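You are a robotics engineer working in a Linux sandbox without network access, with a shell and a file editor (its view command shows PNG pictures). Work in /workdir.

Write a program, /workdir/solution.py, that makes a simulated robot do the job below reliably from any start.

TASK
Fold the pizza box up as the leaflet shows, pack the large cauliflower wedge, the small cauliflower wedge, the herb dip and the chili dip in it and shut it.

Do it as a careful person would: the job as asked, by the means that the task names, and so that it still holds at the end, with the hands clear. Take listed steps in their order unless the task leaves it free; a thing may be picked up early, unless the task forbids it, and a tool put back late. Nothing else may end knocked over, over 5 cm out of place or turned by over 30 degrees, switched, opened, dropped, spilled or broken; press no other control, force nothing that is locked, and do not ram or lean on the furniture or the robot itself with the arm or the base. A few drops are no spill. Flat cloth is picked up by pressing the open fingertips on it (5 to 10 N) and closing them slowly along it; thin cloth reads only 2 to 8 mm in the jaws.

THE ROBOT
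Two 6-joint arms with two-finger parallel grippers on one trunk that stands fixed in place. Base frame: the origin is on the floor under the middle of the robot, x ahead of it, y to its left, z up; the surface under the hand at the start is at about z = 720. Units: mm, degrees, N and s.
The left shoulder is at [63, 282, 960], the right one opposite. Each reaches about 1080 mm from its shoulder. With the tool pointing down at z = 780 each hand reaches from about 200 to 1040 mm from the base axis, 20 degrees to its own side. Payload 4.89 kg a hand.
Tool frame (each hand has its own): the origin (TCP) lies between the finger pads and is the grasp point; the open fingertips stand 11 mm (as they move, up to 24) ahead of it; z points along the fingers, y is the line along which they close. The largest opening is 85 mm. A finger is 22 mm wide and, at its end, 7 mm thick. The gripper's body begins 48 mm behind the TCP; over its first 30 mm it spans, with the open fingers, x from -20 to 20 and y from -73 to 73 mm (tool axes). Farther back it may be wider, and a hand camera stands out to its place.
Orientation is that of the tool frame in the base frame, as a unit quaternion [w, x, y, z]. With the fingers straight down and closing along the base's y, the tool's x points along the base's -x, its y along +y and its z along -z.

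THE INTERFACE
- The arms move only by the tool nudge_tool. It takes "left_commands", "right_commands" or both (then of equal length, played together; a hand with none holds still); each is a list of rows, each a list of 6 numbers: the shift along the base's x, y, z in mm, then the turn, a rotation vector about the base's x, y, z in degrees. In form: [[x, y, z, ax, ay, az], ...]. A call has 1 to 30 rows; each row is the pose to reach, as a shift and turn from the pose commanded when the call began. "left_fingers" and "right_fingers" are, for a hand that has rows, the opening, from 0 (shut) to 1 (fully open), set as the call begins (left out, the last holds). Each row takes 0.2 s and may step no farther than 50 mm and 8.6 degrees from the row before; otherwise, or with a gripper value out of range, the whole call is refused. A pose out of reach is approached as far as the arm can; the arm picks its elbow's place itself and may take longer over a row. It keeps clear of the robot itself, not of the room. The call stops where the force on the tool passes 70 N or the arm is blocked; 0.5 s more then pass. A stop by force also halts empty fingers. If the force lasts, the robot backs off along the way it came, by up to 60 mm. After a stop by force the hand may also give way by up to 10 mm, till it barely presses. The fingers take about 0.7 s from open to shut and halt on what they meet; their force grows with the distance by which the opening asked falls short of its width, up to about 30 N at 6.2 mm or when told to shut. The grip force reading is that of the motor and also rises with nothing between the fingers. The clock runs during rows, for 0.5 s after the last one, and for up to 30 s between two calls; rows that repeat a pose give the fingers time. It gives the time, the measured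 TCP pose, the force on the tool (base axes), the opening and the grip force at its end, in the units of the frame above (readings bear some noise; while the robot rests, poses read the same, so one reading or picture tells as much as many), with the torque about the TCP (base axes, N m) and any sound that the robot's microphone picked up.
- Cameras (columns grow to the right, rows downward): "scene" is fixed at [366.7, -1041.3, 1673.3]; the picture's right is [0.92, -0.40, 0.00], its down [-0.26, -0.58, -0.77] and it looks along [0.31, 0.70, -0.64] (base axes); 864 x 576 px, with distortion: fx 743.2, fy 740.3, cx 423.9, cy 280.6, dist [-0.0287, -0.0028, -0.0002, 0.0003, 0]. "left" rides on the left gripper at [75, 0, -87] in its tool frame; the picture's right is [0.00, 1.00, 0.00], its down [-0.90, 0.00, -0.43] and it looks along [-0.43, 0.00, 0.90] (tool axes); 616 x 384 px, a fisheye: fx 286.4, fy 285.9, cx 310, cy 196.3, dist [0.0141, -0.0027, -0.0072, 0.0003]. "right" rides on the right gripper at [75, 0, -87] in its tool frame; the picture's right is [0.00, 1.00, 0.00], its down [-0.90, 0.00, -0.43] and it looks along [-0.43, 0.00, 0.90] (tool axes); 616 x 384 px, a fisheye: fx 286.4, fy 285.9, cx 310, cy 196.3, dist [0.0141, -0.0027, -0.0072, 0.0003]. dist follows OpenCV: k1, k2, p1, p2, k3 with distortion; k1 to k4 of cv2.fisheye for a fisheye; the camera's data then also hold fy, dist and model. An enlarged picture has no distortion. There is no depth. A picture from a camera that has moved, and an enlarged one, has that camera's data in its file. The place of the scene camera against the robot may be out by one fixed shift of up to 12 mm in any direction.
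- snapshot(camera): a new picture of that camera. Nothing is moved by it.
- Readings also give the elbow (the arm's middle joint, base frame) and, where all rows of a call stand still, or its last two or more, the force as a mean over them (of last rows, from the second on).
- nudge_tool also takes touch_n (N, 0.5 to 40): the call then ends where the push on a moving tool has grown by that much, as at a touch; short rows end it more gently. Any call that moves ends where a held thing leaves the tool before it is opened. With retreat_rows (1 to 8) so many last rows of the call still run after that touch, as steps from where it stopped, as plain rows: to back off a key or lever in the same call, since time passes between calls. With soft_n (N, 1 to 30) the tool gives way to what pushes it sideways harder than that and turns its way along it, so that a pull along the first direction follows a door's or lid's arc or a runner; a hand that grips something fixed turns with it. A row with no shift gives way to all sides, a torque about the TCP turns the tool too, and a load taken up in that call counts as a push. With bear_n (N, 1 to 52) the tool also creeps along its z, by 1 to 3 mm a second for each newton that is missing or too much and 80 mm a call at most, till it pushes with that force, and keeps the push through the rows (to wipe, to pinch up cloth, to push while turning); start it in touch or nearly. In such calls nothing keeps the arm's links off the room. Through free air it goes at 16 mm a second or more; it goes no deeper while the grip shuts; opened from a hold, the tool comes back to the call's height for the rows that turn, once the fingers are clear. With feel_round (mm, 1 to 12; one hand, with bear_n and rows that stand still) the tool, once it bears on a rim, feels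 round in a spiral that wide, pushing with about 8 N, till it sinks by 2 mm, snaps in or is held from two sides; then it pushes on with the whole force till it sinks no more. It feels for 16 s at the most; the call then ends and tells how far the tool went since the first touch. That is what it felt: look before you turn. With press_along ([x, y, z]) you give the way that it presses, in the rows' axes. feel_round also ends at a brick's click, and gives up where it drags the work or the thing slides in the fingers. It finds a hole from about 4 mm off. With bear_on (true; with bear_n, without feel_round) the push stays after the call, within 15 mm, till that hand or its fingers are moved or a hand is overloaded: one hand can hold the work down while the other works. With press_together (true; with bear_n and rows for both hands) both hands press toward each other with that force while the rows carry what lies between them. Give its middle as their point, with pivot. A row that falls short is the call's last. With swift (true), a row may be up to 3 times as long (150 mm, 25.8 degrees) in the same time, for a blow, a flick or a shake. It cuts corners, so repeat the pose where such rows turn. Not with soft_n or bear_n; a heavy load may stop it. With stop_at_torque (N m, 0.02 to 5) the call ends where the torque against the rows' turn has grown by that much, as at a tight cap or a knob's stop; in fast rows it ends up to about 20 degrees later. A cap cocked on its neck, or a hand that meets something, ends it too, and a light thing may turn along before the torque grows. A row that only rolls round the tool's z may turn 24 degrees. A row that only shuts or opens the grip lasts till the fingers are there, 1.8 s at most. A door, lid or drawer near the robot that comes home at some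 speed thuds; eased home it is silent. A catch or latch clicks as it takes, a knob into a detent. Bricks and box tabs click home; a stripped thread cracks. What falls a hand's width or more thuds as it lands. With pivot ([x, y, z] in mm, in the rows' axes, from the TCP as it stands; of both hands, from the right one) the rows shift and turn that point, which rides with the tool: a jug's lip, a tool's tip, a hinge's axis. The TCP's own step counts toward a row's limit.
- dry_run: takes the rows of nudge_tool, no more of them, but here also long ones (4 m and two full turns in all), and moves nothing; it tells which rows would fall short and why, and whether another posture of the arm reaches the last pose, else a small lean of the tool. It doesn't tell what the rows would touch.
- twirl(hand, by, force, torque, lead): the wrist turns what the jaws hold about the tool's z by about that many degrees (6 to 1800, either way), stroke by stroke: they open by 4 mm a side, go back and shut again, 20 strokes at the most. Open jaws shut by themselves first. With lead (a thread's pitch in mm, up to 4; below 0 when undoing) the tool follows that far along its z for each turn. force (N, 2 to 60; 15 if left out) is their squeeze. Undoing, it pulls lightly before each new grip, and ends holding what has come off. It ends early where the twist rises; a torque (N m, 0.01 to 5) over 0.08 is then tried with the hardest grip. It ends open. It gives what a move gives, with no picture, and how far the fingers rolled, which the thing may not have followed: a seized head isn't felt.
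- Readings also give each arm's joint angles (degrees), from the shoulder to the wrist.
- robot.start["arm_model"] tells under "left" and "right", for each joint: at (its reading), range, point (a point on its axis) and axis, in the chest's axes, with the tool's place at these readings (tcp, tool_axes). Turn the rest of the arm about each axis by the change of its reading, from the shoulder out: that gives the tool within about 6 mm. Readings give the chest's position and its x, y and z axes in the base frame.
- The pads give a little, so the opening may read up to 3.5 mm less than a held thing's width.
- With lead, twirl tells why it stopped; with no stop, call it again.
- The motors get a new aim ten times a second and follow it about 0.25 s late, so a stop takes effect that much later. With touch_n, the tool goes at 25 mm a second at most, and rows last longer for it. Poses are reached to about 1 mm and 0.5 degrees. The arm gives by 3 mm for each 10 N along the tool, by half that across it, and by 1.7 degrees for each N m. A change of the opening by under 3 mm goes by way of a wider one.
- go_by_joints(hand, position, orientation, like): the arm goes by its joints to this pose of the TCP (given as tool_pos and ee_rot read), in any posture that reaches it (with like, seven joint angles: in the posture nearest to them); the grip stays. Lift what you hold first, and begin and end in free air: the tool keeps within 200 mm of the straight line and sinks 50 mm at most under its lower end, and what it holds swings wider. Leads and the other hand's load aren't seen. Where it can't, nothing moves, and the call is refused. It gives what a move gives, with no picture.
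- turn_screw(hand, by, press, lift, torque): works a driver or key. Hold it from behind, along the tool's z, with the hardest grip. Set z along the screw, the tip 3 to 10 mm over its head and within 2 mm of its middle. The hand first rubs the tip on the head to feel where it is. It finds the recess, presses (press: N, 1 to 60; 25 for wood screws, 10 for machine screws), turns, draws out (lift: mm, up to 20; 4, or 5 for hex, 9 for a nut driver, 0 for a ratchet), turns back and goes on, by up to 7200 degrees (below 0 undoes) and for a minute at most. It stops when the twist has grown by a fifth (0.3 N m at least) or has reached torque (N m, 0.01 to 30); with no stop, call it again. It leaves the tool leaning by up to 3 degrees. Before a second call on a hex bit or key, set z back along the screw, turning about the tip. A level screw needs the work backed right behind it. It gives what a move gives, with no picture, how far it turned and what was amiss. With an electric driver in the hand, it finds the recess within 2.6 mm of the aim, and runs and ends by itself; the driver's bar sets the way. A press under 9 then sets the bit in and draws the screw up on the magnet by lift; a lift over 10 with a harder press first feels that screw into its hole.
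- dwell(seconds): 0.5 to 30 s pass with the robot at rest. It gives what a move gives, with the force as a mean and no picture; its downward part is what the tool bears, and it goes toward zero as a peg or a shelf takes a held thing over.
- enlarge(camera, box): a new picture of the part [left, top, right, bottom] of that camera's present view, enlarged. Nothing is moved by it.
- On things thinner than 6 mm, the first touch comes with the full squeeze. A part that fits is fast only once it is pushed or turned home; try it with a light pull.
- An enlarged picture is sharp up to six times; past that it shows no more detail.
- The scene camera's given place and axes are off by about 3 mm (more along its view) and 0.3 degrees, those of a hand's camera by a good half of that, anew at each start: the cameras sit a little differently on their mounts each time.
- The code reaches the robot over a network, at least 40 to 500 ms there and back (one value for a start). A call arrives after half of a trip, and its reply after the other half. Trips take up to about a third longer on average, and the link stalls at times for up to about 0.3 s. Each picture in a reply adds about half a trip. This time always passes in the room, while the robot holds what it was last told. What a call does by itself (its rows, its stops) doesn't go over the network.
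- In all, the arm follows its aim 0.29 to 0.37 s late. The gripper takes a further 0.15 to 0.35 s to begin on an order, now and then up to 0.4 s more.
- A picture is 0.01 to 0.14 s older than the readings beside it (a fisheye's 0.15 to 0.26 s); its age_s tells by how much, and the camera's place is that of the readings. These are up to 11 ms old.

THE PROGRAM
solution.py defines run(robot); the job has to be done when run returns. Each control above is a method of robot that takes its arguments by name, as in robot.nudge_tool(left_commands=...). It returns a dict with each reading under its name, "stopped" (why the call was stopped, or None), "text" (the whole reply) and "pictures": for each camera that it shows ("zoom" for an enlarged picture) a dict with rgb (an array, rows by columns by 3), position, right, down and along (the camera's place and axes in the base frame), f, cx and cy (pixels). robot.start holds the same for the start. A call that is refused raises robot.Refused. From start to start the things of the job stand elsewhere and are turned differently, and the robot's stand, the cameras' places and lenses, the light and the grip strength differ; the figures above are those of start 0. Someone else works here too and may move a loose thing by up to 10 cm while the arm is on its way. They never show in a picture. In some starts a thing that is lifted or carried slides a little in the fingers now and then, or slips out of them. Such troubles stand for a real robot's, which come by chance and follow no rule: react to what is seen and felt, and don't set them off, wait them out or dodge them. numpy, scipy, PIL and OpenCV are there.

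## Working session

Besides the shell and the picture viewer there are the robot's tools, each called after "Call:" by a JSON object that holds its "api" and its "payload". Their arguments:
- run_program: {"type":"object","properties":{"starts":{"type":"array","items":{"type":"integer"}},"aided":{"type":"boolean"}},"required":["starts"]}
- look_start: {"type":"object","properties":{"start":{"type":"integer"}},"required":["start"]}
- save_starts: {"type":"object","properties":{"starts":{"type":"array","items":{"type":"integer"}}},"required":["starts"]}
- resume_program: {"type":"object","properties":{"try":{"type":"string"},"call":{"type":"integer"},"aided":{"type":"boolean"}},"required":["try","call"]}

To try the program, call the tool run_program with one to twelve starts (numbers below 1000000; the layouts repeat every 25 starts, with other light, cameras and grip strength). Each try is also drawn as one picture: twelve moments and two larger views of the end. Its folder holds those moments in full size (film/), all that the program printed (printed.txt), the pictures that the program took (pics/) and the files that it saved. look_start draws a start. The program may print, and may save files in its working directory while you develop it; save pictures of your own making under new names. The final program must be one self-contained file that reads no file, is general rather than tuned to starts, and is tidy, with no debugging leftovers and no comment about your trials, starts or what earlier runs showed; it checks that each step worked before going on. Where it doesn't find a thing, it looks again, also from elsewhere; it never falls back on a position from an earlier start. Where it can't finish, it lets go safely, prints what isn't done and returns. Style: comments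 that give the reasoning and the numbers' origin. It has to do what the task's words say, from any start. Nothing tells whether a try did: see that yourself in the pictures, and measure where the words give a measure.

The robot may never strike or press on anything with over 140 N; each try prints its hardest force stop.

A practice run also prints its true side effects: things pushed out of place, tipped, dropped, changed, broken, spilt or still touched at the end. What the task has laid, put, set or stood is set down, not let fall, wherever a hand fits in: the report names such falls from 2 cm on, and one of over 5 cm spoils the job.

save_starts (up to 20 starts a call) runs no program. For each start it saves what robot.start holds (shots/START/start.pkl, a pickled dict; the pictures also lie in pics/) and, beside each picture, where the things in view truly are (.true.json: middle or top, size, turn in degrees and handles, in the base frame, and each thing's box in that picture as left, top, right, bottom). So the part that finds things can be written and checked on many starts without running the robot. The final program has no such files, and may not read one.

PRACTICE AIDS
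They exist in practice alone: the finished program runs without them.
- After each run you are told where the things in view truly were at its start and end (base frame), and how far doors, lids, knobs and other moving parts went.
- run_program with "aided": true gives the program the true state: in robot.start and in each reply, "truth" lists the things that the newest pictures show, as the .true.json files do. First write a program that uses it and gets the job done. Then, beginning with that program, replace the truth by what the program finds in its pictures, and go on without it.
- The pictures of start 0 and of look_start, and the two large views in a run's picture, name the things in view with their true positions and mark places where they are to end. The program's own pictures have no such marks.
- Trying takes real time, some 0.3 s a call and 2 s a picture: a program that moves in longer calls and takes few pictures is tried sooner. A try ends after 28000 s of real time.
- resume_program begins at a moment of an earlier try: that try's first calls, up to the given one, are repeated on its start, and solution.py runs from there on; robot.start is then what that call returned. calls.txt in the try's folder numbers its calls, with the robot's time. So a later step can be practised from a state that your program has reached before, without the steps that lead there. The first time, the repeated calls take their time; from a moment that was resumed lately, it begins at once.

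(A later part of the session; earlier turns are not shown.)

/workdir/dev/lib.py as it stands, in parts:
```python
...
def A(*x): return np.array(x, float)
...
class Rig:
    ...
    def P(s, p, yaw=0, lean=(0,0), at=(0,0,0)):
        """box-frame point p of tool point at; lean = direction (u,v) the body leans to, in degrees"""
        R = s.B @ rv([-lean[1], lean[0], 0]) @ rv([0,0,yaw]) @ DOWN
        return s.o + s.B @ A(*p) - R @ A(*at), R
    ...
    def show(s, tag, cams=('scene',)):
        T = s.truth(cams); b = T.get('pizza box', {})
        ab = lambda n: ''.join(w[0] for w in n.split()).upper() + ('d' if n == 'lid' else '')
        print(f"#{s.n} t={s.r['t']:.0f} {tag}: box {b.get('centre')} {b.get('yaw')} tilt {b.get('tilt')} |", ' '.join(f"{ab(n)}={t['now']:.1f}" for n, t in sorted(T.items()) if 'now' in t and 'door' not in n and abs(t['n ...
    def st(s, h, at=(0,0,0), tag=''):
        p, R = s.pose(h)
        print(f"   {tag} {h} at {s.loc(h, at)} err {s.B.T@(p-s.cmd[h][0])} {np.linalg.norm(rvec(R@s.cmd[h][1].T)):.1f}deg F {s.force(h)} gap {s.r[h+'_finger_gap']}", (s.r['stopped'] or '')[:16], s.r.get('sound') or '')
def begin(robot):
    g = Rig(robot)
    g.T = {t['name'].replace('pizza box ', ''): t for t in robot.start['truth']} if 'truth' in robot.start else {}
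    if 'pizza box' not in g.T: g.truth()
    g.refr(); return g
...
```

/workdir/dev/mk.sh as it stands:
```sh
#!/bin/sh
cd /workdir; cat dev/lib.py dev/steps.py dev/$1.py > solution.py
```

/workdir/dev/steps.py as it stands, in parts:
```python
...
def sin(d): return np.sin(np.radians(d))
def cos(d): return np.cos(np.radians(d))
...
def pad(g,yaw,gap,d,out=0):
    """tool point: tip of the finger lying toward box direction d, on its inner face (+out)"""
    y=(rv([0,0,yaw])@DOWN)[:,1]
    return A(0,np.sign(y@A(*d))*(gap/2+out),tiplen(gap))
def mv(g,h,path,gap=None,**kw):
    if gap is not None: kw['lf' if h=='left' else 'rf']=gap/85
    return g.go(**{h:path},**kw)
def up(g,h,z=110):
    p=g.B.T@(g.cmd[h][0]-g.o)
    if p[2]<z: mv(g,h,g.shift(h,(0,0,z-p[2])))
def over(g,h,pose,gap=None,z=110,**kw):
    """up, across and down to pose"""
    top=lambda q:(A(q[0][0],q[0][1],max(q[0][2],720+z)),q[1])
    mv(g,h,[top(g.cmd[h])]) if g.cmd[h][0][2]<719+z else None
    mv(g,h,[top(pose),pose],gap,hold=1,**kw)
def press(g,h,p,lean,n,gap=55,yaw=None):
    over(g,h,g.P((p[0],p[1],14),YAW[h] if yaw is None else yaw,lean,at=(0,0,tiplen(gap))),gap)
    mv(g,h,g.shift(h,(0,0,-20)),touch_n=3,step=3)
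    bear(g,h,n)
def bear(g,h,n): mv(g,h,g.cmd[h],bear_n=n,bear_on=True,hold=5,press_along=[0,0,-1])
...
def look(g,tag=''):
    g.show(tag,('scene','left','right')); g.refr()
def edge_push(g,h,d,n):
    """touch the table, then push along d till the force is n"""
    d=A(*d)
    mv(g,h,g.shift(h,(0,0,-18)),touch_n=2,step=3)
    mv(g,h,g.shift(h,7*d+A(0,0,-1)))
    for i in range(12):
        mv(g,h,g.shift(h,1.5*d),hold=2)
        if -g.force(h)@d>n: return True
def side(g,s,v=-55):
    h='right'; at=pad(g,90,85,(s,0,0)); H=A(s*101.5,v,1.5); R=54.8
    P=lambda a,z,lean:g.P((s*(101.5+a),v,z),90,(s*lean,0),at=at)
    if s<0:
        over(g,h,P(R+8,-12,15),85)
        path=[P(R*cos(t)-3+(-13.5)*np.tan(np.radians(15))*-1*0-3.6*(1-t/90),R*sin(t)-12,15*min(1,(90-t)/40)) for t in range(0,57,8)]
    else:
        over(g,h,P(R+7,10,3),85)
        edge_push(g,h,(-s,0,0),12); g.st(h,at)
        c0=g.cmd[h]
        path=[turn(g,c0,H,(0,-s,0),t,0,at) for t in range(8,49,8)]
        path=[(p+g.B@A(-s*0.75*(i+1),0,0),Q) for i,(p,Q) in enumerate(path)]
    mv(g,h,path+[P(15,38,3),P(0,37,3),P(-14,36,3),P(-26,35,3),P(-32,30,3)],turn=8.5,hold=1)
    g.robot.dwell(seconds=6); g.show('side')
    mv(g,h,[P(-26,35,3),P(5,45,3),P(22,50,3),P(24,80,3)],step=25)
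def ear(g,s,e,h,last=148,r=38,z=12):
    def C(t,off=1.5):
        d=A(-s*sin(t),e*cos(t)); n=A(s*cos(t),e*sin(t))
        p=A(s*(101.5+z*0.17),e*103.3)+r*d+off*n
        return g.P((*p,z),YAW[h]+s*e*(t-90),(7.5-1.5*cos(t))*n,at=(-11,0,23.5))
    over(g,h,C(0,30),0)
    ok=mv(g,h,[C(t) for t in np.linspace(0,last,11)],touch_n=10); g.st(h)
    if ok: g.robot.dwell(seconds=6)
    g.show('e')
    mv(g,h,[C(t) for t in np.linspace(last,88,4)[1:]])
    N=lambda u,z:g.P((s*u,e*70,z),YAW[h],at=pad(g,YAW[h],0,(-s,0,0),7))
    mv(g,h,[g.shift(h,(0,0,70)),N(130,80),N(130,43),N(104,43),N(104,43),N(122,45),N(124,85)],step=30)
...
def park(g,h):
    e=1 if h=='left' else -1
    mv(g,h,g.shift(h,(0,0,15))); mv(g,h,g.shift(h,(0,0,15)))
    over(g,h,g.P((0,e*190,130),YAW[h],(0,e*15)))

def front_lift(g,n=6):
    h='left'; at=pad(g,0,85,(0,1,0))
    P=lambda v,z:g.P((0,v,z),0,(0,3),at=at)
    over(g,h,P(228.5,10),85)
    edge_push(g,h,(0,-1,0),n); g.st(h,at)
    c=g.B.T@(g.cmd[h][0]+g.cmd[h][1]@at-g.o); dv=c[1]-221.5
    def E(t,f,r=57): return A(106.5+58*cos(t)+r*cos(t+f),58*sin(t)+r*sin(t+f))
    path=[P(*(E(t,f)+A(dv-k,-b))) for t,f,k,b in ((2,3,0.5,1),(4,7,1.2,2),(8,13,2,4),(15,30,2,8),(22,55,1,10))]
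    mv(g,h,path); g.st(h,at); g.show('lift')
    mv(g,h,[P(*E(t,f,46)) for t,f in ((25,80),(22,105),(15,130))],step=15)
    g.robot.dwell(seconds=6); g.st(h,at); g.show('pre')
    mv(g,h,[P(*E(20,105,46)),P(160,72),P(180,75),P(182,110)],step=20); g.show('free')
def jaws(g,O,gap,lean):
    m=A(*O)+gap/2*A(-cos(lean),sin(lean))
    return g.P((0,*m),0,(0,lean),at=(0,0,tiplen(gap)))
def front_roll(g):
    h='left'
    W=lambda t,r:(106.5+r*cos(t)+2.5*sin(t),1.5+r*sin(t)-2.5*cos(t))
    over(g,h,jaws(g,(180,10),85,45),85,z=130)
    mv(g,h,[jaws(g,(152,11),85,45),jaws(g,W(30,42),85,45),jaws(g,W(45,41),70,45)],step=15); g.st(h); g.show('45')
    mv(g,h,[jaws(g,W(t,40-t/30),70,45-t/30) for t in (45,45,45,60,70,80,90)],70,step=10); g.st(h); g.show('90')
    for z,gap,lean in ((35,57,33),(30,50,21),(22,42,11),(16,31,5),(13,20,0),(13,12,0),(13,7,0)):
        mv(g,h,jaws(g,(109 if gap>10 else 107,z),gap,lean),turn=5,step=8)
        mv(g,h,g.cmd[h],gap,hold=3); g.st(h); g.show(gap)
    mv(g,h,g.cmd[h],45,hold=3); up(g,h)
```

Call:
{"api": "resume_program", "payload": {"try": "019_start4", "call": 37, "aided": true}}

```text
start 4: the program ran to its end; ended at 208 s after 61 calls; force stops 0; side effects: pizza box is still touched; picture: runs/021_start4/film.png
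truly, at the start (base frame, mm): pizza box middle [739.0, -22.0, 721.0], turned -175.0 degrees; large cauliflower wedge middle [879.0, 301.0, 734.0], turned 70.0 degrees; pizza box inside top [739.0, -24.0, 723.0], turned -175.0 degrees; small cauliflower wedge middle [797.0, 332.0, 734.0], turned -110.0 degrees; herb dip middle [955.0, 231.0, 734.0], turned 70.0 degrees; chili dip middle [983.0, 309.0, 734.0], turned 70.0 degrees; door lever middle [489.0, 672.0, 1021.0], turned to -0.0 degrees (shut 0.0, open 40.0); pizza box right back ear middle [622.0, -166.0, 721.0], turned to 0.0 degrees (shut 90.0, open 0.0); pizza box right side middle [610.0, -34.0, 721.0], turned to 0.0 degrees (shut 90.0, open 0.0); pizza box right lid wing middle [645.0, -299.0, 721.0], turned to 0.0 degrees (shut 90.0, open 0.0); pizza box back wall middle [751.0, -156.0, 721.0], turned to -0.0 degrees (shut 90.0, open 0.0); pizza box inner wall middle [721.0, 172.0, 721.0], turned to 0.0 degrees (shut 90.0, open 0.0); pizza box right front ear middle [598.0, 98.0, 721.0], turned to -0.0 degrees (shut 90.0, open 0.0); pizza box lid middle [763.0, -285.0, 721.0], turned to 0.0 degrees (shut 90.0, open 0.0); pizza box wall top middle [724.0, 142.0, 721.0], turned to -0.0 degrees (shut 90.0, open 0.0); pizza box front wall middle [726.0, 111.0, 721.0], turned to -0.0 degrees (shut 90.0, open 0.0)
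truly, at the end (base frame, mm): pizza box middle [725.0, -55.0, 721.0], turned -177.0 degrees; large cauliflower wedge middle [879.0, 301.0, 734.0], turned 70.0 degrees; pizza box inside top [725.0, -57.0, 723.0], turned -177.0 degrees; small cauliflower wedge middle [797.0, 332.0, 734.0], turned -110.0 degrees; herb dip middle [955.0, 231.0, 734.0], turned 70.0 degrees; chili dip middle [983.0, 309.0, 734.0], turned 70.0 degrees; pizza box back wall middle [731.0, -189.0, 721.0], turned to 0.2 degrees (shut 90.0, open 0.0); pizza box left back ear middle [807.0, -157.0, 754.0], turned to 86.4 degrees (shut 90.0, open 0.0); pizza box right back ear middle [652.0, -163.0, 754.0], turned to 87.6 degrees (shut 90.0, open 0.0); pizza box left side middle [831.0, -50.0, 749.0], turned to 80.2 degrees (shut 90.0, open 0.0); pizza box right side middle [618.0, -60.0, 749.0], turned to 79.1 degrees (shut 90.0, open 0.0); pizza box front wall middle [719.0, 79.0, 721.0], turned to -0.0 degrees (shut 90.0, open 0.0); pizza box wall top middle [717.0, 110.0, 722.0], turned to 8.8 degrees (shut 90.0, open 0.0); pizza box left front ear middle [797.0, 53.0, 754.0], turned to 86.4 degrees (shut 90.0, open 0.0); pizza box right front ear middle [642.0, 46.0, 754.0], turned to 87.1 degrees (shut 90.0, open 0.0); pizza box inner wall middle [716.0, 139.0, 729.0], turned to 5.5 degrees (shut 90.0, open 0.0)
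truly, parts that move: door lever turns from 0 (shut) to 40 (open) degrees: -0 at the start, -0 to -0 on the way, -0 at the end; pizza box right back ear turns from 90 (shut) to 0 (open) degrees: 0 at the start, -0.3 to 149 on the way, 87.6 at the end; pizza box right side turns from 90 (shut) to 0 (open) degrees: 0 at the start, 0 to 79.2 on the way, 79.1 at the end; pizza box right lid wing turns from 90 (shut) to 0 (open) degrees: 0 at the start, 0 to 0.1 on the way, 0.1 at the end; pizza box back wall turns from 90 (shut) to 0 (open) degrees: -0 at the start, -0 to 0.2 on the way, 0.2 at the end; pizza box inner wall turns from 90 (shut) to 0 (open) degrees: 0 at the start, 0 to 5.5 on the way, 5.5 at the end; pizza box right front ear turns from 90 (shut) to 0 (open) degrees: -0 at the start, -0.3 to 148.8 on the way, 87.1 at the end; pizza box lid turns from 90 (shut) to 0 (open) degrees: 0 at the start, -0.2 to 0 on the way, -0.2 at the end
#3 t=66 : box [724.0, -55.0, 721.0] -178.0 tilt 0 | LBE=-1.1 LFE=-1.1 LS=79.8 RS=78.8
    right at [-69.8 -79.4  33. ] err [ 0.1  0.1 -0.5] 0.3deg F [1.  1.1 0.1] gap 0.0  
#8 t=80 e: box [724.0, -55.0, 721.0] -178.0 tilt 0 | LBE=-1.1 LFE=-1.1 LS=79.8 RBE=148.8 RS=76.5
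    right at [ 69.8 -78.6  33.9] err [-0.1  0.9  0.4] 0.1deg F [ 0.3 -0.5  0.3] gap 0.0  
#14 t=105 e: box [724.0, -55.0, 721.0] -178.0 tilt 0 | LBE=146.8 LFE=-1.1 LS=76.6 RBE=87.7 RS=79.0
#19 t=118 ear: box [724.0, -55.0, 721.0] -178.0 tilt 0 | LBE=86.5 LFE=-1.1 LS=80.0 RBE=87.7 RS=79.0
STOP stopped in row 1 (left hand): the held thing left the tool; the commanded pose is now the measured one
#30 t=134 : box [724.0, -55.0, 721.0] -178.0 tilt 0 | LBE=86.5 LFE=-1.1 LS=80.0 RBE=87.7 RS=79.0
    left at [-71.1  80.3  32.9] err [-1.3  0.8 -0.6] 0.7deg F [ 1.  -0.  -0.4] gap 0.0  
#33 t=145 e: box [724.0, -55.0, 721.0] -178.0 tilt 0 | LBE=86.4 LFE=-1.1 LS=80.0 RBE=87.7 RFE=148.1 RS=74.8
    left at [68.5 80.4 33. ] err [-1.3  0.8 -0.5] 0.5deg F [0.1 0.5 1. ] gap 0.0  
#39 t=170 e: box [724.0, -55.0, 721.0] -178.0 tilt 0 | LBE=86.4 LFE=146.7 LS=77.0 RBE=87.7 RFE=87.1 RS=79.2
#44 t=183 ear: box [724.0, -55.0, 721.0] -178.0 tilt 0 | LBE=86.4 LFE=86.4 LS=80.2 RBE=87.7 RFE=87.1 RS=79.2
    left at [  0.3 221.    0. ] err [1.1 1.6 0.7] 0.2deg F [3.1 6.6 0.7] gap 85.1  
    left at [ -1.1 169.4  67.2] err [-1.1 -0.7 -0.1] 0.2deg F [-0.4  0.4 -0.8] gap 85.1  
#52 t=196 lift: box [725.0, -55.0, 721.0] -178.0 tilt 0 | IW=5.5 LBE=86.4 LFE=86.4 LS=80.2 RBE=87.6 RFE=87.1 RS=79.1 WT=8.8
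    left at [ -0.2 123.4  41.7] err [-0.2 -1.4  0.4] 0.2deg F [ 0.2 -0.6  0.2] gap 85.1  
#54 t=198 pre: box [725.0, -55.0, 721.0] -177.0 tilt 0 | IW=5.5 LBE=86.4 LFE=86.4 LS=80.2 RBE=87.6 RFE=87.1 RS=79.1 WT=8.8
#56 t=208 free: box [725.0, -55.0, 721.0] -177.0 tilt 0 | IW=5.5 LBE=86.4 LFE=86.4 LS=80.2 RBE=87.6 RFE=87.1 RS=79.1 WT=8.8
done
```

```bash
cd /workdir; grep -n -A8 'dwell' runs/021_start4/calls.txt | tail -40 | tr '\n' ';'; python3 - <<'E'
s=open('dev/steps.py').read()
a=s.index("    path=[P(*(E(t,f)+A(dv-k"); b=s.index("def jaws")
s=s[:a]+'''    path=[P(*(E(0,f)+A(dv-0.75*f/8,-1))) for f in range(8,49,8)]
    mv(g,h,path+[P(182,42)]); g.st(h,at); g.show('lift')
    mv(g,h,[P(165,44),P(148,43),P(135,38),P(127,33)],step=15)
    g.robot.dwell(seconds=6); g.st(h,at); g.show('pre')
    mv(g,h,[P(140,48),P(160,60),P(182,62),P(186,100)],step=20); g.show('free')
'''+s[b:]
open('dev/steps.py','w').write(s)
E
cat > dev/e2.py <<'E'
def run(robot):
    g = begin(robot); look(g)
    bear(g,'right',40)
    front_lift(g)
    print('done')
E
dev/mk.sh e2
```

```text
43-43 74.2 s nudge_tool;--;45:45 87.1 s dwell;46-46 87.3 s snapshot;47-47 90.0 s nudge_tool;48-48 93.5 s nudge_tool;49-49 94.6 s nudge_tool;50-50 98.4 s nudge_tool;51-51 104.6 s nudge_tool;52:52 111.3 s dwell;53-53 111.5 s snapshot;54-54 114.3 s nudge_tool;55-55 117.8 s nudge_tool;56-56 117.9 s snapshot;57-57 118.2 s snapshot;58-58 118.6 s snapshot;59-59 120.3 s nudge_tool;60-60 121.6 s nudge_tool;--;72:72 152.0 s dwell;73-73 152.3 s snapshot;74-74 155.0 s nudge_tool;75-75 158.4 s nudge_tool;76-76 159.5 s nudge_tool;77-77 163.3 s nudge_tool;78-78 169.6 s nudge_tool;79:79 176.3 s dwell;80-80 176.5 s snapshot;81-81 179.2 s nudge_tool;82-82 182.7 s nudge_tool;83-83 182.9 s snapshot;84-84 183.1 s snapshot;85-85 183.6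 s snapshot;86-86 184.7 s nudge_tool;87-87 188.6 s nudge_tool;--;95:95 205.2 s dwell;96-96 205.4 s snapshot;97-97 207.7 s nudge_tool;98-98 207.9 s snapshot;
```

Call:
{"api": "resume_program", "payload": {"try": "021_start4", "call": 82, "aided": true}}

```text
start 4: the program ran to its end; ended at 212 s after 17 calls; force stops 0; side effects: pizza box is still touched; picture: runs/022_start4/film.png
truly, at the start (base frame, mm): pizza box middle [739.0, -22.0, 721.0], turned -175.0 degrees; large cauliflower wedge middle [879.0, 301.0, 734.0], turned 70.0 degrees; pizza box inside top [739.0, -24.0, 723.0], turned -175.0 degrees; small cauliflower wedge middle [797.0, 332.0, 734.0], turned -110.0 degrees; herb dip middle [955.0, 231.0, 734.0], turned 70.0 degrees; chili dip middle [983.0, 309.0, 734.0], turned 70.0 degrees; door lever middle [489.0, 672.0, 1021.0], turned to -0.0 degrees (shut 0.0, open 40.0); pizza box right back ear middle [622.0, -166.0, 721.0], turned to 0.0 degrees (shut 90.0, open 0.0); pizza box right side middle [610.0, -34.0, 721.0], turned to 0.0 degrees (shut 90.0, open 0.0); pizza box right lid wing middle [645.0, -299.0, 721.0], turned to 0.0 degrees (shut 90.0, open 0.0); pizza box back wall middle [751.0, -156.0, 721.0], turned to -0.0 degrees (shut 90.0, open 0.0); pizza box inner wall middle [721.0, 172.0, 721.0], turned to 0.0 degrees (shut 90.0, open 0.0); pizza box right front ear middle [598.0, 98.0, 721.0], turned to -0.0 degrees (shut 90.0, open 0.0); pizza box lid middle [763.0, -285.0, 721.0], turned to 0.0 degrees (shut 90.0, open 0.0); pizza box wall top middle [724.0, 142.0, 721.0], turned to -0.0 degrees (shut 90.0, open 0.0); pizza box front wall middle [726.0, 111.0, 721.0], turned to -0.0 degrees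 (shut 90.0, open 0.0)
truly, at the end (base frame, mm): pizza box middle [725.0, -55.0, 721.0], turned -177.0 degrees; large cauliflower wedge middle [879.0, 301.0, 734.0], turned 70.0 degrees; pizza box inside top [725.0, -57.0, 723.0], turned -177.0 degrees; herb dip middle [955.0, 231.0, 734.0], turned 70.0 degrees; chili dip middle [983.0, 309.0, 734.0], turned 70.0 degrees; pizza box back wall middle [731.0, -189.0, 721.0], turned to 0.2 degrees (shut 90.0, open 0.0); pizza box inner wall middle [717.0, 127.0, 745.0], turned to 51.7 degrees (shut 90.0, open 0.0); pizza box left back ear middle [806.0, -157.0, 754.0], turned to 86.4 degrees (shut 90.0, open 0.0); pizza box right back ear middle [651.0, -163.0, 754.0], turned to 87.6 degrees (shut 90.0, open 0.0); pizza box front wall middle [719.0, 79.0, 721.0], turned to -0.0 degrees (shut 90.0, open 0.0); pizza box wall top middle [717.0, 110.0, 722.0], turned to 7.0 degrees (shut 90.0, open 0.0); pizza box left side middle [831.0, -50.0, 749.0], turned to 80.2 degrees (shut 90.0, open 0.0); pizza box left front ear middle [797.0, 53.0, 754.0], turned to 86.3 degrees (shut 90.0, open 0.0); pizza box right front ear middle [642.0, 46.0, 754.0], turned to 87.1 degrees (shut 90.0, open 0.0); pizza box right side middle [618.0, -60.0, 749.0], turned to 79.1 degrees (shut 90.0, open 0.0); pizza box lid middle [736.0, -318.0, 722.0], turned to -0.2 degrees (shut 90.0, open 0.0)
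truly, parts that move: door lever turns from 0 (shut) to 40 (open) degrees: -0 at the start, -0 to -0 on the way, -0 at the end; pizza box right back ear turns from 90 (shut) to 0 (open) degrees: 0 at the start, -0.3 to 149 on the way, 87.6 at the end; pizza box right side turns from 90 (shut) to 0 (open) degrees: 0 at the start, 0 to 79.2 on the way, 79.1 at the end; pizza box right lid wing turns from 90 (shut) to 0 (open) degrees: 0 at the start, 0 to 0.1 on the way, 0.1 at the end; pizza box back wall turns from 90 (shut) to 0 (open) degrees: -0 at the start, -0 to 0.2 on the way, 0.2 at the end; pizza box inner wall turns from 90 (shut) to 0 (open) degrees: 0 at the start, 0 to 52.8 on the way, 51.7 at the end; pizza box right front ear turns from 90 (shut) to 0 (open) degrees: -0 at the start, -0.3 to 148.8 on the way, 87.1 at the end; pizza box lid turns from 90 (shut) to 0 (open) degrees: 0 at the start, -0.2 to 0 on the way, -0.2 at the end
#3 t=183 : box [724.0, -55.0, 721.0] -178.0 tilt 0 | LBE=86.4 LFE=86.4 LS=80.2 RBE=87.7 RFE=87.1 RS=79.2
    left at [  1.7 220.8  -0.2] err [0.3 1.7 0.6] 0.4deg F [0.7 7.9 1.7] gap 85.1  
    left at [  2.2 185.7  51.6] err [2.3 3.4 8.5] 1.5deg F [-0.1  9.1 15.5] gap 85.6  
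#12 t=200 lift: box [724.0, -55.0, 721.0] -177.0 tilt 0 | IW=52.8 LBE=86.4 LFE=86.4 LS=80.2 RBE=87.6 RFE=87.1 RS=79.1 WT=17.3
    left at [ -0.7 125.7  34.1] err [-0.6 -1.3  1. ] 0.3deg F [-0.1  0.4  0. ] gap 84.9  
#14 t=202 pre: box [725.0, -55.0, 721.0] -177.0 tilt 0 | IW=51.7 LBE=86.4 LFE=86.4 LS=80.2 RBE=87.6 RFE=87.1 RS=79.1 WT=7.0
#16 t=211 free: box [725.0, -55.0, 721.0] -177.0 tilt 0 | IW=51.7 LBE=86.4 LFE=86.3 LS=80.2 RBE=87.6 RFE=87.1 RS=79.1 WT=7.0
done
```

```bash
cd /workdir; python3 - <<'E'
s=open('dev/steps.py').read()
a=s.index("def front_lift"); b=s.index("def jaws")
s=s[:a]+'''def flap(g,h,H,d,R,yaw,last,n=12,overhang=False,r=None):
    d=A(*d); at=pad(g,yaw,85,(*d,0)); r=r or R-13
    P=lambda a,z,lean=3:g.P((*(A(*H)+a*d),z),yaw,lean*d,at=at)
    if overhang:
        over(g,h,P(R+8,-12,15),85)
        path=[P(R*cos(t)-3-3.6*(1-t/90),R*sin(t)-12,15*min(1,(90-t)/40)) for t in range(0,65,8)]
    else:
        over(g,h,P(R+7,10),85)
        edge_push(g,h,(*-d,0),n); g.st(h,at)
        a0=(g.B.T@(g.cmd[h][0]+g.cmd[h][1]@at-g.o))[:2]@d-A(*H)@d-R
        mv(g,h,[P(R*cos(t)+a0-0.75*t/8,R*sin(t)-1) for t in range(8,41,8)],hold=6); g.st(h,at); g.show('lift')
        mv(g,h,[P(R+4,R*sin(40)),P(R+7,15),P(R+6,2)],step=20); g.show('gap')
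        path=[P(R*cos(t)-3,max(2,R*sin(t)-12)) for t in range(16,65,8)]
    F=lambda t:P(r*cos(t)+1.5*sin(t),1.5+r*sin(t)-1.5*cos(t))
    mv(g,h,path+[F(t) for t in np.linspace(80,last,6)],turn=8.5,hold=1); g.st(h,at)
    g.robot.dwell(seconds=6); g.show('held')
    mv(g,h,[F(t) for t in np.linspace(last,95,3)[1:]]+[P(15,r+3),P(30,r+6),P(32,90)],step=25); g.show('free')
def front_lift(g,n=6): flap(g,'left',(0,166.5),(0,1),55,0,132,n)
'''+s[b:]
s=s.replace("""    over(g,h,jaws(g,(180,10),85,45),85,z=130)
    mv(g,h,[jaws(g,(152,11),85,45),""","""    over(g,h,jaws(g,(182,12),85,45),85,z=130)
    mv(g,h,[jaws(g,(106.5+61.5*cos(t),1.5+61.5*sin(t)),85,45) for t in range(11,62,10)],hold=6); g.st(h); g.show('pass')
    mv(g,h,[jaws(g,p,85,45) for p in ((158,50),(176,28),(170,10))]); g.show('back')
    mv(g,h,[jaws(g,(152,11),85,45),""")
open('dev/steps.py','w').write(s)
E
cat > dev/e2.py <<'E'
def run(robot):
    g = begin(robot); look(g)
    bear(g,'right',40)
    front_lift(g)
    front_roll(g); look(g,'end')
    print('done')
E
dev/mk.sh e2; sed -i "s/        ab = lambda n/        prev=getattr(s,'prev',{}); s.prev={**prev,**{n:t['now'] for n,t in T.items() if 'now' in t}}\n        ab = lambda n/; s/and abs(t\['now'\]) > 0.4))/and abs(t['now']-prev.get(n,0)) > 0.6))/" dev/lib.py; dev/mk.sh e2
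```

```text
(no output)
```

Call:
{"api": "resume_program", "payload": {"try": "021_start4", "call": 82, "aided": true}}

```text
start 4: the program ran to its end; ended at 260 s after 56 calls; force stops 0; side effects: pizza box is still touched; picture: runs/023_start4/film.png
truly, at the start (base frame, mm): pizza box middle [739.0, -22.0, 721.0], turned -175.0 degrees; large cauliflower wedge middle [879.0, 301.0, 734.0], turned 70.0 degrees; pizza box inside top [739.0, -24.0, 723.0], turned -175.0 degrees; small cauliflower wedge middle [797.0, 332.0, 734.0], turned -110.0 degrees; herb dip middle [955.0, 231.0, 734.0], turned 70.0 degrees; chili dip middle [983.0, 309.0, 734.0], turned 70.0 degrees; door lever middle [489.0, 672.0, 1021.0], turned to -0.0 degrees (shut 0.0, open 40.0); pizza box right back ear middle [622.0, -166.0, 721.0], turned to 0.0 degrees (shut 90.0, open 0.0); pizza box right side middle [610.0, -34.0, 721.0], turned to 0.0 degrees (shut 90.0, open 0.0); pizza box right lid wing middle [645.0, -299.0, 721.0], turned to 0.0 degrees (shut 90.0, open 0.0); pizza box back wall middle [751.0, -156.0, 721.0], turned to -0.0 degrees (shut 90.0, open 0.0); pizza box inner wall middle [721.0, 172.0, 721.0], turned to 0.0 degrees (shut 90.0, open 0.0); pizza box right front ear middle [598.0, 98.0, 721.0], turned to -0.0 degrees (shut 90.0, open 0.0); pizza box lid middle [763.0, -285.0, 721.0], turned to 0.0 degrees (shut 90.0, open 0.0); pizza box wall top middle [724.0, 142.0, 721.0], turned to -0.0 degrees (shut 90.0, open 0.0); pizza box front wall middle [726.0, 111.0, 721.0], turned to -0.0 degrees (shut 90.0, open 0.0)
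truly, at the end (base frame, mm): pizza box middle [726.0, -58.0, 721.0], turned -177.0 degrees; large cauliflower wedge middle [879.0, 301.0, 734.0], turned 70.0 degrees; pizza box inside top [727.0, -60.0, 723.0], turned -177.0 degrees; small cauliflower wedge middle [797.0, 332.0, 734.0], turned -110.0 degrees; herb dip middle [955.0, 231.0, 734.0], turned 70.0 degrees; chili dip middle [983.0, 309.0, 734.0], turned 70.0 degrees; pizza box back wall middle [733.0, -193.0, 722.0], turned to 0.2 degrees (shut 90.0, open 0.0); pizza box inner wall middle [719.0, 104.0, 753.0], turned to 91.7 degrees (shut 90.0, open 0.0); pizza box left back ear middle [809.0, -160.0, 754.0], turned to 86.3 degrees (shut 90.0, open 0.0); pizza box right back ear middle [654.0, -167.0, 754.0], turned to 87.6 degrees (shut 90.0, open 0.0); pizza box right front ear middle [644.0, 42.0, 754.0], turned to 87.0 degrees (shut 90.0, open 0.0); pizza box left front ear middle [799.0, 50.0, 754.0], turned to 86.3 degrees (shut 90.0, open 0.0); pizza box front wall middle [720.0, 76.0, 723.0], turned to 3.6 degrees (shut 90.0, open 0.0); pizza box left side middle [833.0, -53.0, 749.0], turned to 80.1 degrees (shut 90.0, open 0.0); pizza box right side middle [620.0, -64.0, 749.0], turned to 79.1 degrees (shut 90.0, open 0.0); pizza box wall top middle [719.0, 106.0, 726.0], turned to 7.0 degrees (shut 90.0, open 0.0)
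truly, parts that move: door lever turns from 0 (shut) to 40 (open) degrees: -0 at the start, -0 to -0 on the way, -0 at the end; pizza box right back ear turns from 90 (shut) to 0 (open) degrees: 0 at the start, 0 to 87.7 on the way, 87.6 at the end; pizza box right side turns from 90 (shut) to 0 (open) degrees: 0 at the start, 0 to 79.2 on the way, 79.1 at the end; pizza box right lid wing turns from 90 (shut) to 0 (open) degrees: 0 at the start, 0 to 0 on the way, 0 at the end; pizza box back wall turns from 90 (shut) to 0 (open) degrees: -0 at the start, -0 to 0.2 on the way, 0.2 at the end; pizza box inner wall turns from 90 (shut) to 0 (open) degrees: 0 at the start, 0 to 153.5 on the way, 91.7 at the end; pizza box right front ear turns from 90 (shut) to 0 (open) degrees: -0 at the start, -0 to 87.1 on the way, 87 at the end; pizza box lid turns from 90 (shut) to 0 (open) degrees: 0 at the start, -0.2 to 0 on the way, -0.2 at the end
#3 t=183 : box [724.0, -55.0, 721.0] -178.0 tilt 0 | LBE=86.4 LFE=86.4 LS=80.2 RBE=87.7 RFE=87.1 RS=79.2
    left at [  2.4 220.7  -0.1] err [0.3 3.6 0.6] 0.3deg F [-0.7  9.8  1.1] gap 85.7  
    left at [  1.6 204.5  38.6] err [1.5 3.9 3.7] 0.9deg F [ 4.2 12.6  6.6] gap 85.7  
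#13 t=202 lift: box [724.0, -56.0, 721.0] -177.0 tilt 0 | IW=26.4 WT=18.1
#15 t=204 gap: box [724.0, -56.0, 721.0] -177.0 tilt 0 | IW=9.3 WT=4.5
    left at [ -0.1 140.4  34.5] err [0.  0.8 0.6] 0.3deg F [-0.2  4.2  1.8] gap 85.2  
#17 t=208 held: box [725.0, -56.0, 721.0] -177.0 tilt 0 | FW=6.0 IW=114.4 WT=17.0
#19 t=217 free: box [725.0, -56.0, 721.0] -177.0 tilt 0 | FW=0.9 IW=66.3 WT=7.1
    left at [ -1.2 115.1  93.2] err [-1.2  1.   0. ] 0.1deg F [0.5 1.6 1.4] gap 84.9  
#23 t=224 pass: box [725.0, -56.0, 721.0] -177.0 tilt 0 | FW=14.4 IW=101.1 WT=12.2
#25 t=226 back: box [725.0, -56.0, 721.0] -177.0 tilt 0 | FW=2.6 IW=66.3 WT=7.1
    left at [ -0.1 126.1  66. ] err [-0.1  2.1  1.1] 0.6deg F [-0.5  5.3  1.5] gap 85.3  
#27 t=228 45: box [726.0, -59.0, 721.0] -177.0 tilt 0 | FW=9.0 IW=111.9 WT=14.5
    left at [-1.4 94.1 74.8] err [-1.4  0.3  0.8] 0.4deg F [0.8 0.9 0.4] gap 70.5  
#29 t=231 90: box [726.0, -59.0, 721.0] -177.0 tilt 0 | FW=5.5 IW=129.9 WT=13.3
    left at [-1.7 96.1 67.8] err [-1.7  0.4  1. ] 0.2deg F [1.6 1.1 0.1] gap 58.1  
#32 t=234 57: box [726.0, -59.0, 721.0] -177.0 tilt 0 | IW=131.1
    left at [-1.5 94.1 58.8] err [-1.5  1.   0.4] 0.3deg F [-1.8  0.3  1.7] gap 50.2  
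#35 t=238 50: box [726.0, -59.0, 721.0] -177.0 tilt 0 | FW=2.8 IW=134.9
    left at [-1.  92.1 48.6] err [-1.  -0.5  1. ] 0.4deg F [-1.2 -0.8  1.9] gap 42.4  
#38 t=242 42: box [726.0, -59.0, 721.0] -177.0 tilt 0 | FW=1.3 IW=142.4
    left at [-0.7 94.8 41.2] err [-0.7 -0.8  0.8] 0.2deg F [ 0.6 -1.2  2.3] gap 30.8  
#41 t=245 31: box [726.0, -59.0, 721.0] -177.0 tilt 0 | IW=148.5
    left at [-0.6 98.5 36.7] err [-0.6 -0.5 -0.1] 0.5deg F [ 0.7 -2.   2.3] gap 20.1  
#44 t=248 20: box [726.0, -59.0, 721.0] -177.0 tilt 0 | IW=152.5
    left at [ -0.7 102.5  36.4] err [-0.7 -0.5 -0.5] 0.4deg F [-1.  -1.5  2.7] gap 11.6  
#47 t=252 12: box [726.0, -59.0, 721.0] -177.0 tilt 0 | IW=153.5
    left at [ -0.7 103.1  36.8] err [-0.7 -0.4 -0. ] 0.5deg F [-0.1 -1.7  1.8] gap 7.6  
#50 t=255 7: box [726.0, -59.0, 721.0] -177.0 tilt 0 | 
#55 t=259 end: box [726.0, -58.0, 721.0] -177.0 tilt 0 | FW=3.6 IW=91.7 WT=7.0
done
```

```bash
cd /workdir
python3 - <<'E'
s=open('dev/steps.py').read()
a=s.index("def front_lift"); b=s.index("def jaws")
s=s[:a]+'''def front_lift(g,n=6):
    h='left'; at=pad(g,0,85,(0,1,0)); R=55
    P=lambda v,z,lean=3:g.P((0,v,z),0,(0,lean),at=at)
    over(g,h,P(228.5,10),85)
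    edge_push(g,h,(0,-1,0),n); g.st(h,at)
    a0=(g.B.T@(g.cmd[h][0]+g.cmd[h][1]@at-g.o))[1]-221.5
    mv(g,h,[P(166.5+R*cos(t)+a0-0.75*t/8,R*sin(t)-1) for t in range(8,41,8)],hold=6); g.st(h,at); g.show('lift')
    mv(g,h,[P(226,35),P(232,20,35),P(228,6,35),P(213,6,35)],step=20); g.st(h,at); g.show('gap')
    mv(g,h,[P(106.5+r*cos(t),1.5+r*sin(t),35) for t,r in ((8,106),(16,105.5),(24,105),(35,104),(50,102),(65,100),(80,98),(95,96))],step=15); g.st(h,at); g.show('wall')
    for ts in ((115,130,145),(160,175,182)):
        mv(g,h,[P(104+38*cos(t),59+38*sin(t),35-(t-100)*0.33) for t in ts],step=10); g.st(h,at); g.show('top')
    mv(g,h,[P(66,47,5),P(67,40,5)],step=10); g.st(h,at); g.show('in')
    g.robot.dwell(seconds=5)
    mv(g,h,[P(66,62,5),P(78,90,5),P(105,110,5),P(130,125,5)],step=20); g.show('free')
'''+s[b:]
a=s.index("    over(g,h,jaws(g,(182,12)"); b=s.index("    for z,gap,lean in")
s=s[:a]+'''    over(g,h,jaws(g,(185,33),85,56),85,z=150)
    mv(g,h,[jaws(g,(135,33),85,56),jaws(g,(109,37),85,50)],step=15); g.st(h); g.show('90')
'''+s[b:].replace("((35,57,33)","((37,70,42),(35,57,33)")
open('dev/steps.py','w').write(s)
E
dev/mk.sh e2
```

```text
(no output)
```

Call:
{"api": "resume_program", "payload": {"try": "021_start4", "call": 82, "aided": true}}

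```text
start 4: the program ran to its end; ended at 287 s after 58 calls; force stops 0; side effects: pizza box is still touched; pizza box inner is still touched; picture: runs/024_start4/film.png
truly, at the start (base frame, mm): pizza box middle [739.0, -22.0, 721.0], turned -175.0 degrees; large cauliflower wedge middle [879.0, 301.0, 734.0], turned 70.0 degrees; pizza box inside top [739.0, -24.0, 723.0], turned -175.0 degrees; small cauliflower wedge middle [797.0, 332.0, 734.0], turned -110.0 degrees; herb dip middle [955.0, 231.0, 734.0], turned 70.0 degrees; chili dip middle [983.0, 309.0, 734.0], turned 70.0 degrees; door lever middle [489.0, 672.0, 1021.0], turned to -0.0 degrees (shut 0.0, open 40.0); pizza box right back ear middle [622.0, -166.0, 721.0], turned to 0.0 degrees (shut 90.0, open 0.0); pizza box right side middle [610.0, -34.0, 721.0], turned to 0.0 degrees (shut 90.0, open 0.0); pizza box right lid wing middle [645.0, -299.0, 721.0], turned to 0.0 degrees (shut 90.0, open 0.0); pizza box back wall middle [751.0, -156.0, 721.0], turned to -0.0 degrees (shut 90.0, open 0.0); pizza box inner wall middle [721.0, 172.0, 721.0], turned to 0.0 degrees (shut 90.0, open 0.0); pizza box right front ear middle [598.0, 98.0, 721.0], turned to -0.0 degrees (shut 90.0, open 0.0); pizza box lid middle [763.0, -285.0, 721.0], turned to 0.0 degrees (shut 90.0, open 0.0); pizza box wall top middle [724.0, 142.0, 721.0], turned to -0.0 degrees (shut 90.0, open 0.0); pizza box front wall middle [726.0, 111.0, 721.0], turned to -0.0 degrees (shut 90.0, open 0.0)
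truly, at the end (base frame, mm): pizza box middle [726.0, -56.0, 721.0], turned -177.0 degrees; large cauliflower wedge middle [879.0, 301.0, 734.0], turned 70.0 degrees; pizza box inside top [726.0, -58.0, 723.0], turned -177.0 degrees; small cauliflower wedge middle [797.0, 332.0, 734.0], turned -110.0 degrees; herb dip middle [955.0, 231.0, 734.0], turned 70.0 degrees; chili dip middle [983.0, 309.0, 734.0], turned 70.0 degrees; pizza box inner wall middle [721.0, 68.0, 775.0], turned to 68.4 degrees (shut 90.0, open 0.0); pizza box wall top middle [720.0, 93.0, 760.0], turned to 46.5 degrees (shut 90.0, open 0.0); pizza box front wall middle [720.0, 72.0, 739.0], turned to 40.1 degrees (shut 90.0, open 0.0); pizza box right front ear middle [644.0, 47.0, 754.0], turned to 84.1 degrees (shut 90.0, open 0.0); pizza box left front ear middle [799.0, 54.0, 754.0], turned to 83.6 degrees (shut 90.0, open 0.0); pizza box back wall middle [732.0, -190.0, 722.0], turned to 0.3 degrees (shut 90.0, open 0.0); pizza box left back ear middle [808.0, -157.0, 753.0], turned to 86.3 degrees (shut 90.0, open 0.0); pizza box right back ear middle [653.0, -164.0, 754.0], turned to 87.6 degrees (shut 90.0, open 0.0); pizza box left side middle [832.0, -51.0, 749.0], turned to 80.2 degrees (shut 90.0, open 0.0); pizza box right side middle [620.0, -61.0, 749.0], turned to 79.4 degrees (shut 90.0, open 0.0)
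truly, parts that move: door lever turns from 0 (shut) to 40 (open) degrees: -0 at the start, -0 to -0 on the way, -0 at the end; pizza box right back ear turns from 90 (shut) to 0 (open) degrees: 0 at the start, 0 to 87.7 on the way, 87.6 at the end; pizza box right side turns from 90 (shut) to 0 (open) degrees: 0 at the start, 0 to 82.4 on the way, 79.4 at the end; pizza box right lid wing turns from 90 (shut) to 0 (open) degrees: 0 at the start, 0 to 0 on the way, 0 at the end; pizza box back wall turns from 90 (shut) to 0 (open) degrees: -0 at the start, -0 to 0.3 on the way, 0.3 at the end; pizza box inner wall turns from 90 (shut) to 0 (open) degrees: 0 at the start, 0 to 68.4 on the way, 68.4 at the end; pizza box right front ear turns from 90 (shut) to 0 (open) degrees: -0 at the start, -0 to 108.5 on the way, 84.1 at the end; pizza box lid turns from 90 (shut) to 0 (open) degrees: 0 at the start, -0.2 to 0 on the way, -0.2 at the end
tilt 0 | FW=81.9 IW=14.7 LFE=87.8 WT=15.7
    left at [-0.6 73.5 83.7] err [-0.6  0.6  2.8] 0.3deg F [-1.6  2.2  4.4] gap 85.8  
#18 t=209 top: box [725.0, -55.0, 721.0] -177.0 tilt 0 | FW=93.3 IW=20.5 LFE=108.4 RFE=107.4 WT=27.2
    left at [-0.4 67.3 65.9] err [-0.5  1.3  8.3] 0.3deg F [-3.1  8.4 13.7] gap 86.5  
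#20 t=211 top: box [725.0, -55.0, 721.0] -177.0 tilt 0 | IW=30.4 LFE=110.5 RFE=108.5 WT=45.7
    left at [-0.  71.3 58.4] err [ 0.3  4.6 19.2] 1.3deg F [-9.3 20.5 37.5] gap 86.3  
#22 t=213 in: box [725.0, -55.0, 721.0] -177.0 tilt 0 | IW=53.9 LFE=108.9 RFE=107.4 WT=34.1
#24 t=222 free: box [725.0, -56.0, 721.0] -177.0 tilt 0 | FW=52.6 IW=30.1 LFE=86.4 RFE=87.1 RS=79.2 WT=22.2
    left at [-1.2 90.9 77.1] err [-1.2  0.8  0.4] 0.3deg F [ 1.8  2.2 -0.7] gap 85.5  
#28 t=230 90: box [725.0, -56.0, 721.0] -177.0 tilt 0 | FW=84.1 LFE=88.2 RFE=88.2
    left at [-0.9 94.1 73. ] err [-0.9  0.2  0.5] 0.4deg F [0.7 2.3 0.5] gap 70.7  
#31 t=234 70: box [725.0, -56.0, 721.0] -177.0 tilt 0 | 
    left at [-1.  96.8 67. ] err [-1.   1.1  0.2] 0.4deg F [-1.6  5.1 -0.8] gap 61.2  
#34 t=237 57: box [725.0, -56.0, 721.0] -177.0 tilt 0 | FW=81.5 IW=26.1 LFE=87.6 RFE=87.5 WT=15.4
STOP stopped in row 3 (left hand): the held thing left the tool; the commanded pose is now the measured one
    left at [-0.5 96.3 60.3] err [-0.1  2.7  0.2] 0.8deg F [-2.4  8.   1.3] gap 56.6  
#37 t=242 50: box [725.0, -56.0, 721.0] -177.0 tilt 0 | FW=78.0 IW=37.9 LFE=86.7 WT=22.3
    left at [ 0.5 94.  52.6] err [0.5 1.5 5. ] 0.6deg F [-3.9  2.9  9.6] gap 54.8  
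#40 t=246 42: box [725.0, -56.0, 721.0] -177.0 tilt 0 | IW=47.1 WT=28.0
    left at [ 0.4 97.  46.7] err [0.4 1.5 6.3] 0.3deg F [-2.7  2.6 11.4] gap 56.1  
#43 t=254 31: box [726.0, -56.0, 721.0] -177.0 tilt 0 | FW=74.1 IW=54.1 WT=33.7
    left at [  0.6 100.6  42.2] err [0.6 1.6 5.4] 0.4deg F [-2.7  2.3  9.7] gap 55.5  
#46 t=262 20: box [726.0, -56.0, 721.0] -177.0 tilt 0 | FW=70.8 IW=61.4 WT=36.8
    left at [  0.6 104.2  41.3] err [0.6 1.2 4.4] 0.3deg F [-1.   3.3  6.4] gap 54.2  
#49 t=270 12: box [726.0, -56.0, 721.0] -177.0 tilt 0 | FW=67.0 IW=64.8
    left at [  0.6 104.9  41.1] err [0.6 1.4 4.3] 0.2deg F [-0.3  2.6  7.4] gap 54.2  
#52 t=278 7: box [726.0, -56.0, 721.0] -177.0 tilt 0 | FW=66.3 IW=65.6
STOP stopped in row 2 (left hand): the held thing left the tool; the commanded pose is now the measured one
#57 t=286 end: box [726.0, -56.0, 721.0] -177.0 tilt 0 | FW=40.1 IW=68.4 LFE=83.6 LS=80.2 RFE=84.1 WT=46.5
done
```

```bash
cd /workdir
python3 - <<'E'
s=open('dev/steps.py').read()
a=s.index("    for ts in ((115"); b=s.index("def jaws")
s=s[:a]+'''    g.robot.dwell(seconds=3)
    mv(g,h,[P(130,92,35),P(175,80,35),P(190,75,45)],step=20); g.show('free')
'''+s[b:]
a=s.index("    over(g,h,jaws(g,(185,33)")
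s=s[:a]+'''    mv(g,h,jaws(g,(205,45),54,62),54)
    mv(g,h,[jaws(g,(150,42),54,62),jaws(g,(109.5,41),54,62)],step=12); g.st(h); g.show('90')
    for z,lean in ((40,41),(36,25),(24,15)):
        mv(g,h,jaws(g,(109.5,z),54,lean),turn=4,step=8); g.st(h); g.show(lean)
    for z,gap,lean in ((22,42,11),(16,31,5),(13,20,0),(13,12,0),(13,7,0)):
        mv(g,h,jaws(g,(109 if gap>10 else 107,z),gap,lean),turn=5,step=8)
        mv(g,h,g.cmd[h],gap,hold=3); g.st(h); g.show(gap)
    mv(g,h,g.cmd[h],45,hold=3); up(g,h); up(g,h)
'''
a=s.index("def side("); b=s.index("def ear(")
s=s[:a]+"def side(g,s,v=-55): flap(g,'right',(s*101.5,v),(s,0),54.8,90,152,overhang=s<0,r=43)\n"+s[b:]
s=s.replace("z*0.17","z*0.05").replace("P(15,r+3),P(30,r+6),P(32,90)","P(10,r+3),P(22,r+6),P(24,90)")
open('dev/steps.py','w').write(s)
E
cat > dev/e2.py <<'E'
def run(robot):
    g = begin(robot); look(g)
    bear(g,'left',40)
    side(g,-1)
    side(g,1); look(g,'far')
    ear(g,-1,-1,'right')
    ear(g,1,-1,'right'); look(g,'ear')
    park(g,'left'); press(g,'right',(0,-40),(0,-25),40); look(g)
    ear(g,-1,1,'left')
    ear(g,1,1,'left'); look(g,'ear')
    front_lift(g); look(g)
    front_roll(g); look(g,'end')
    print('done')
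E
dev/mk.sh e2
```

```text
(no output)
```

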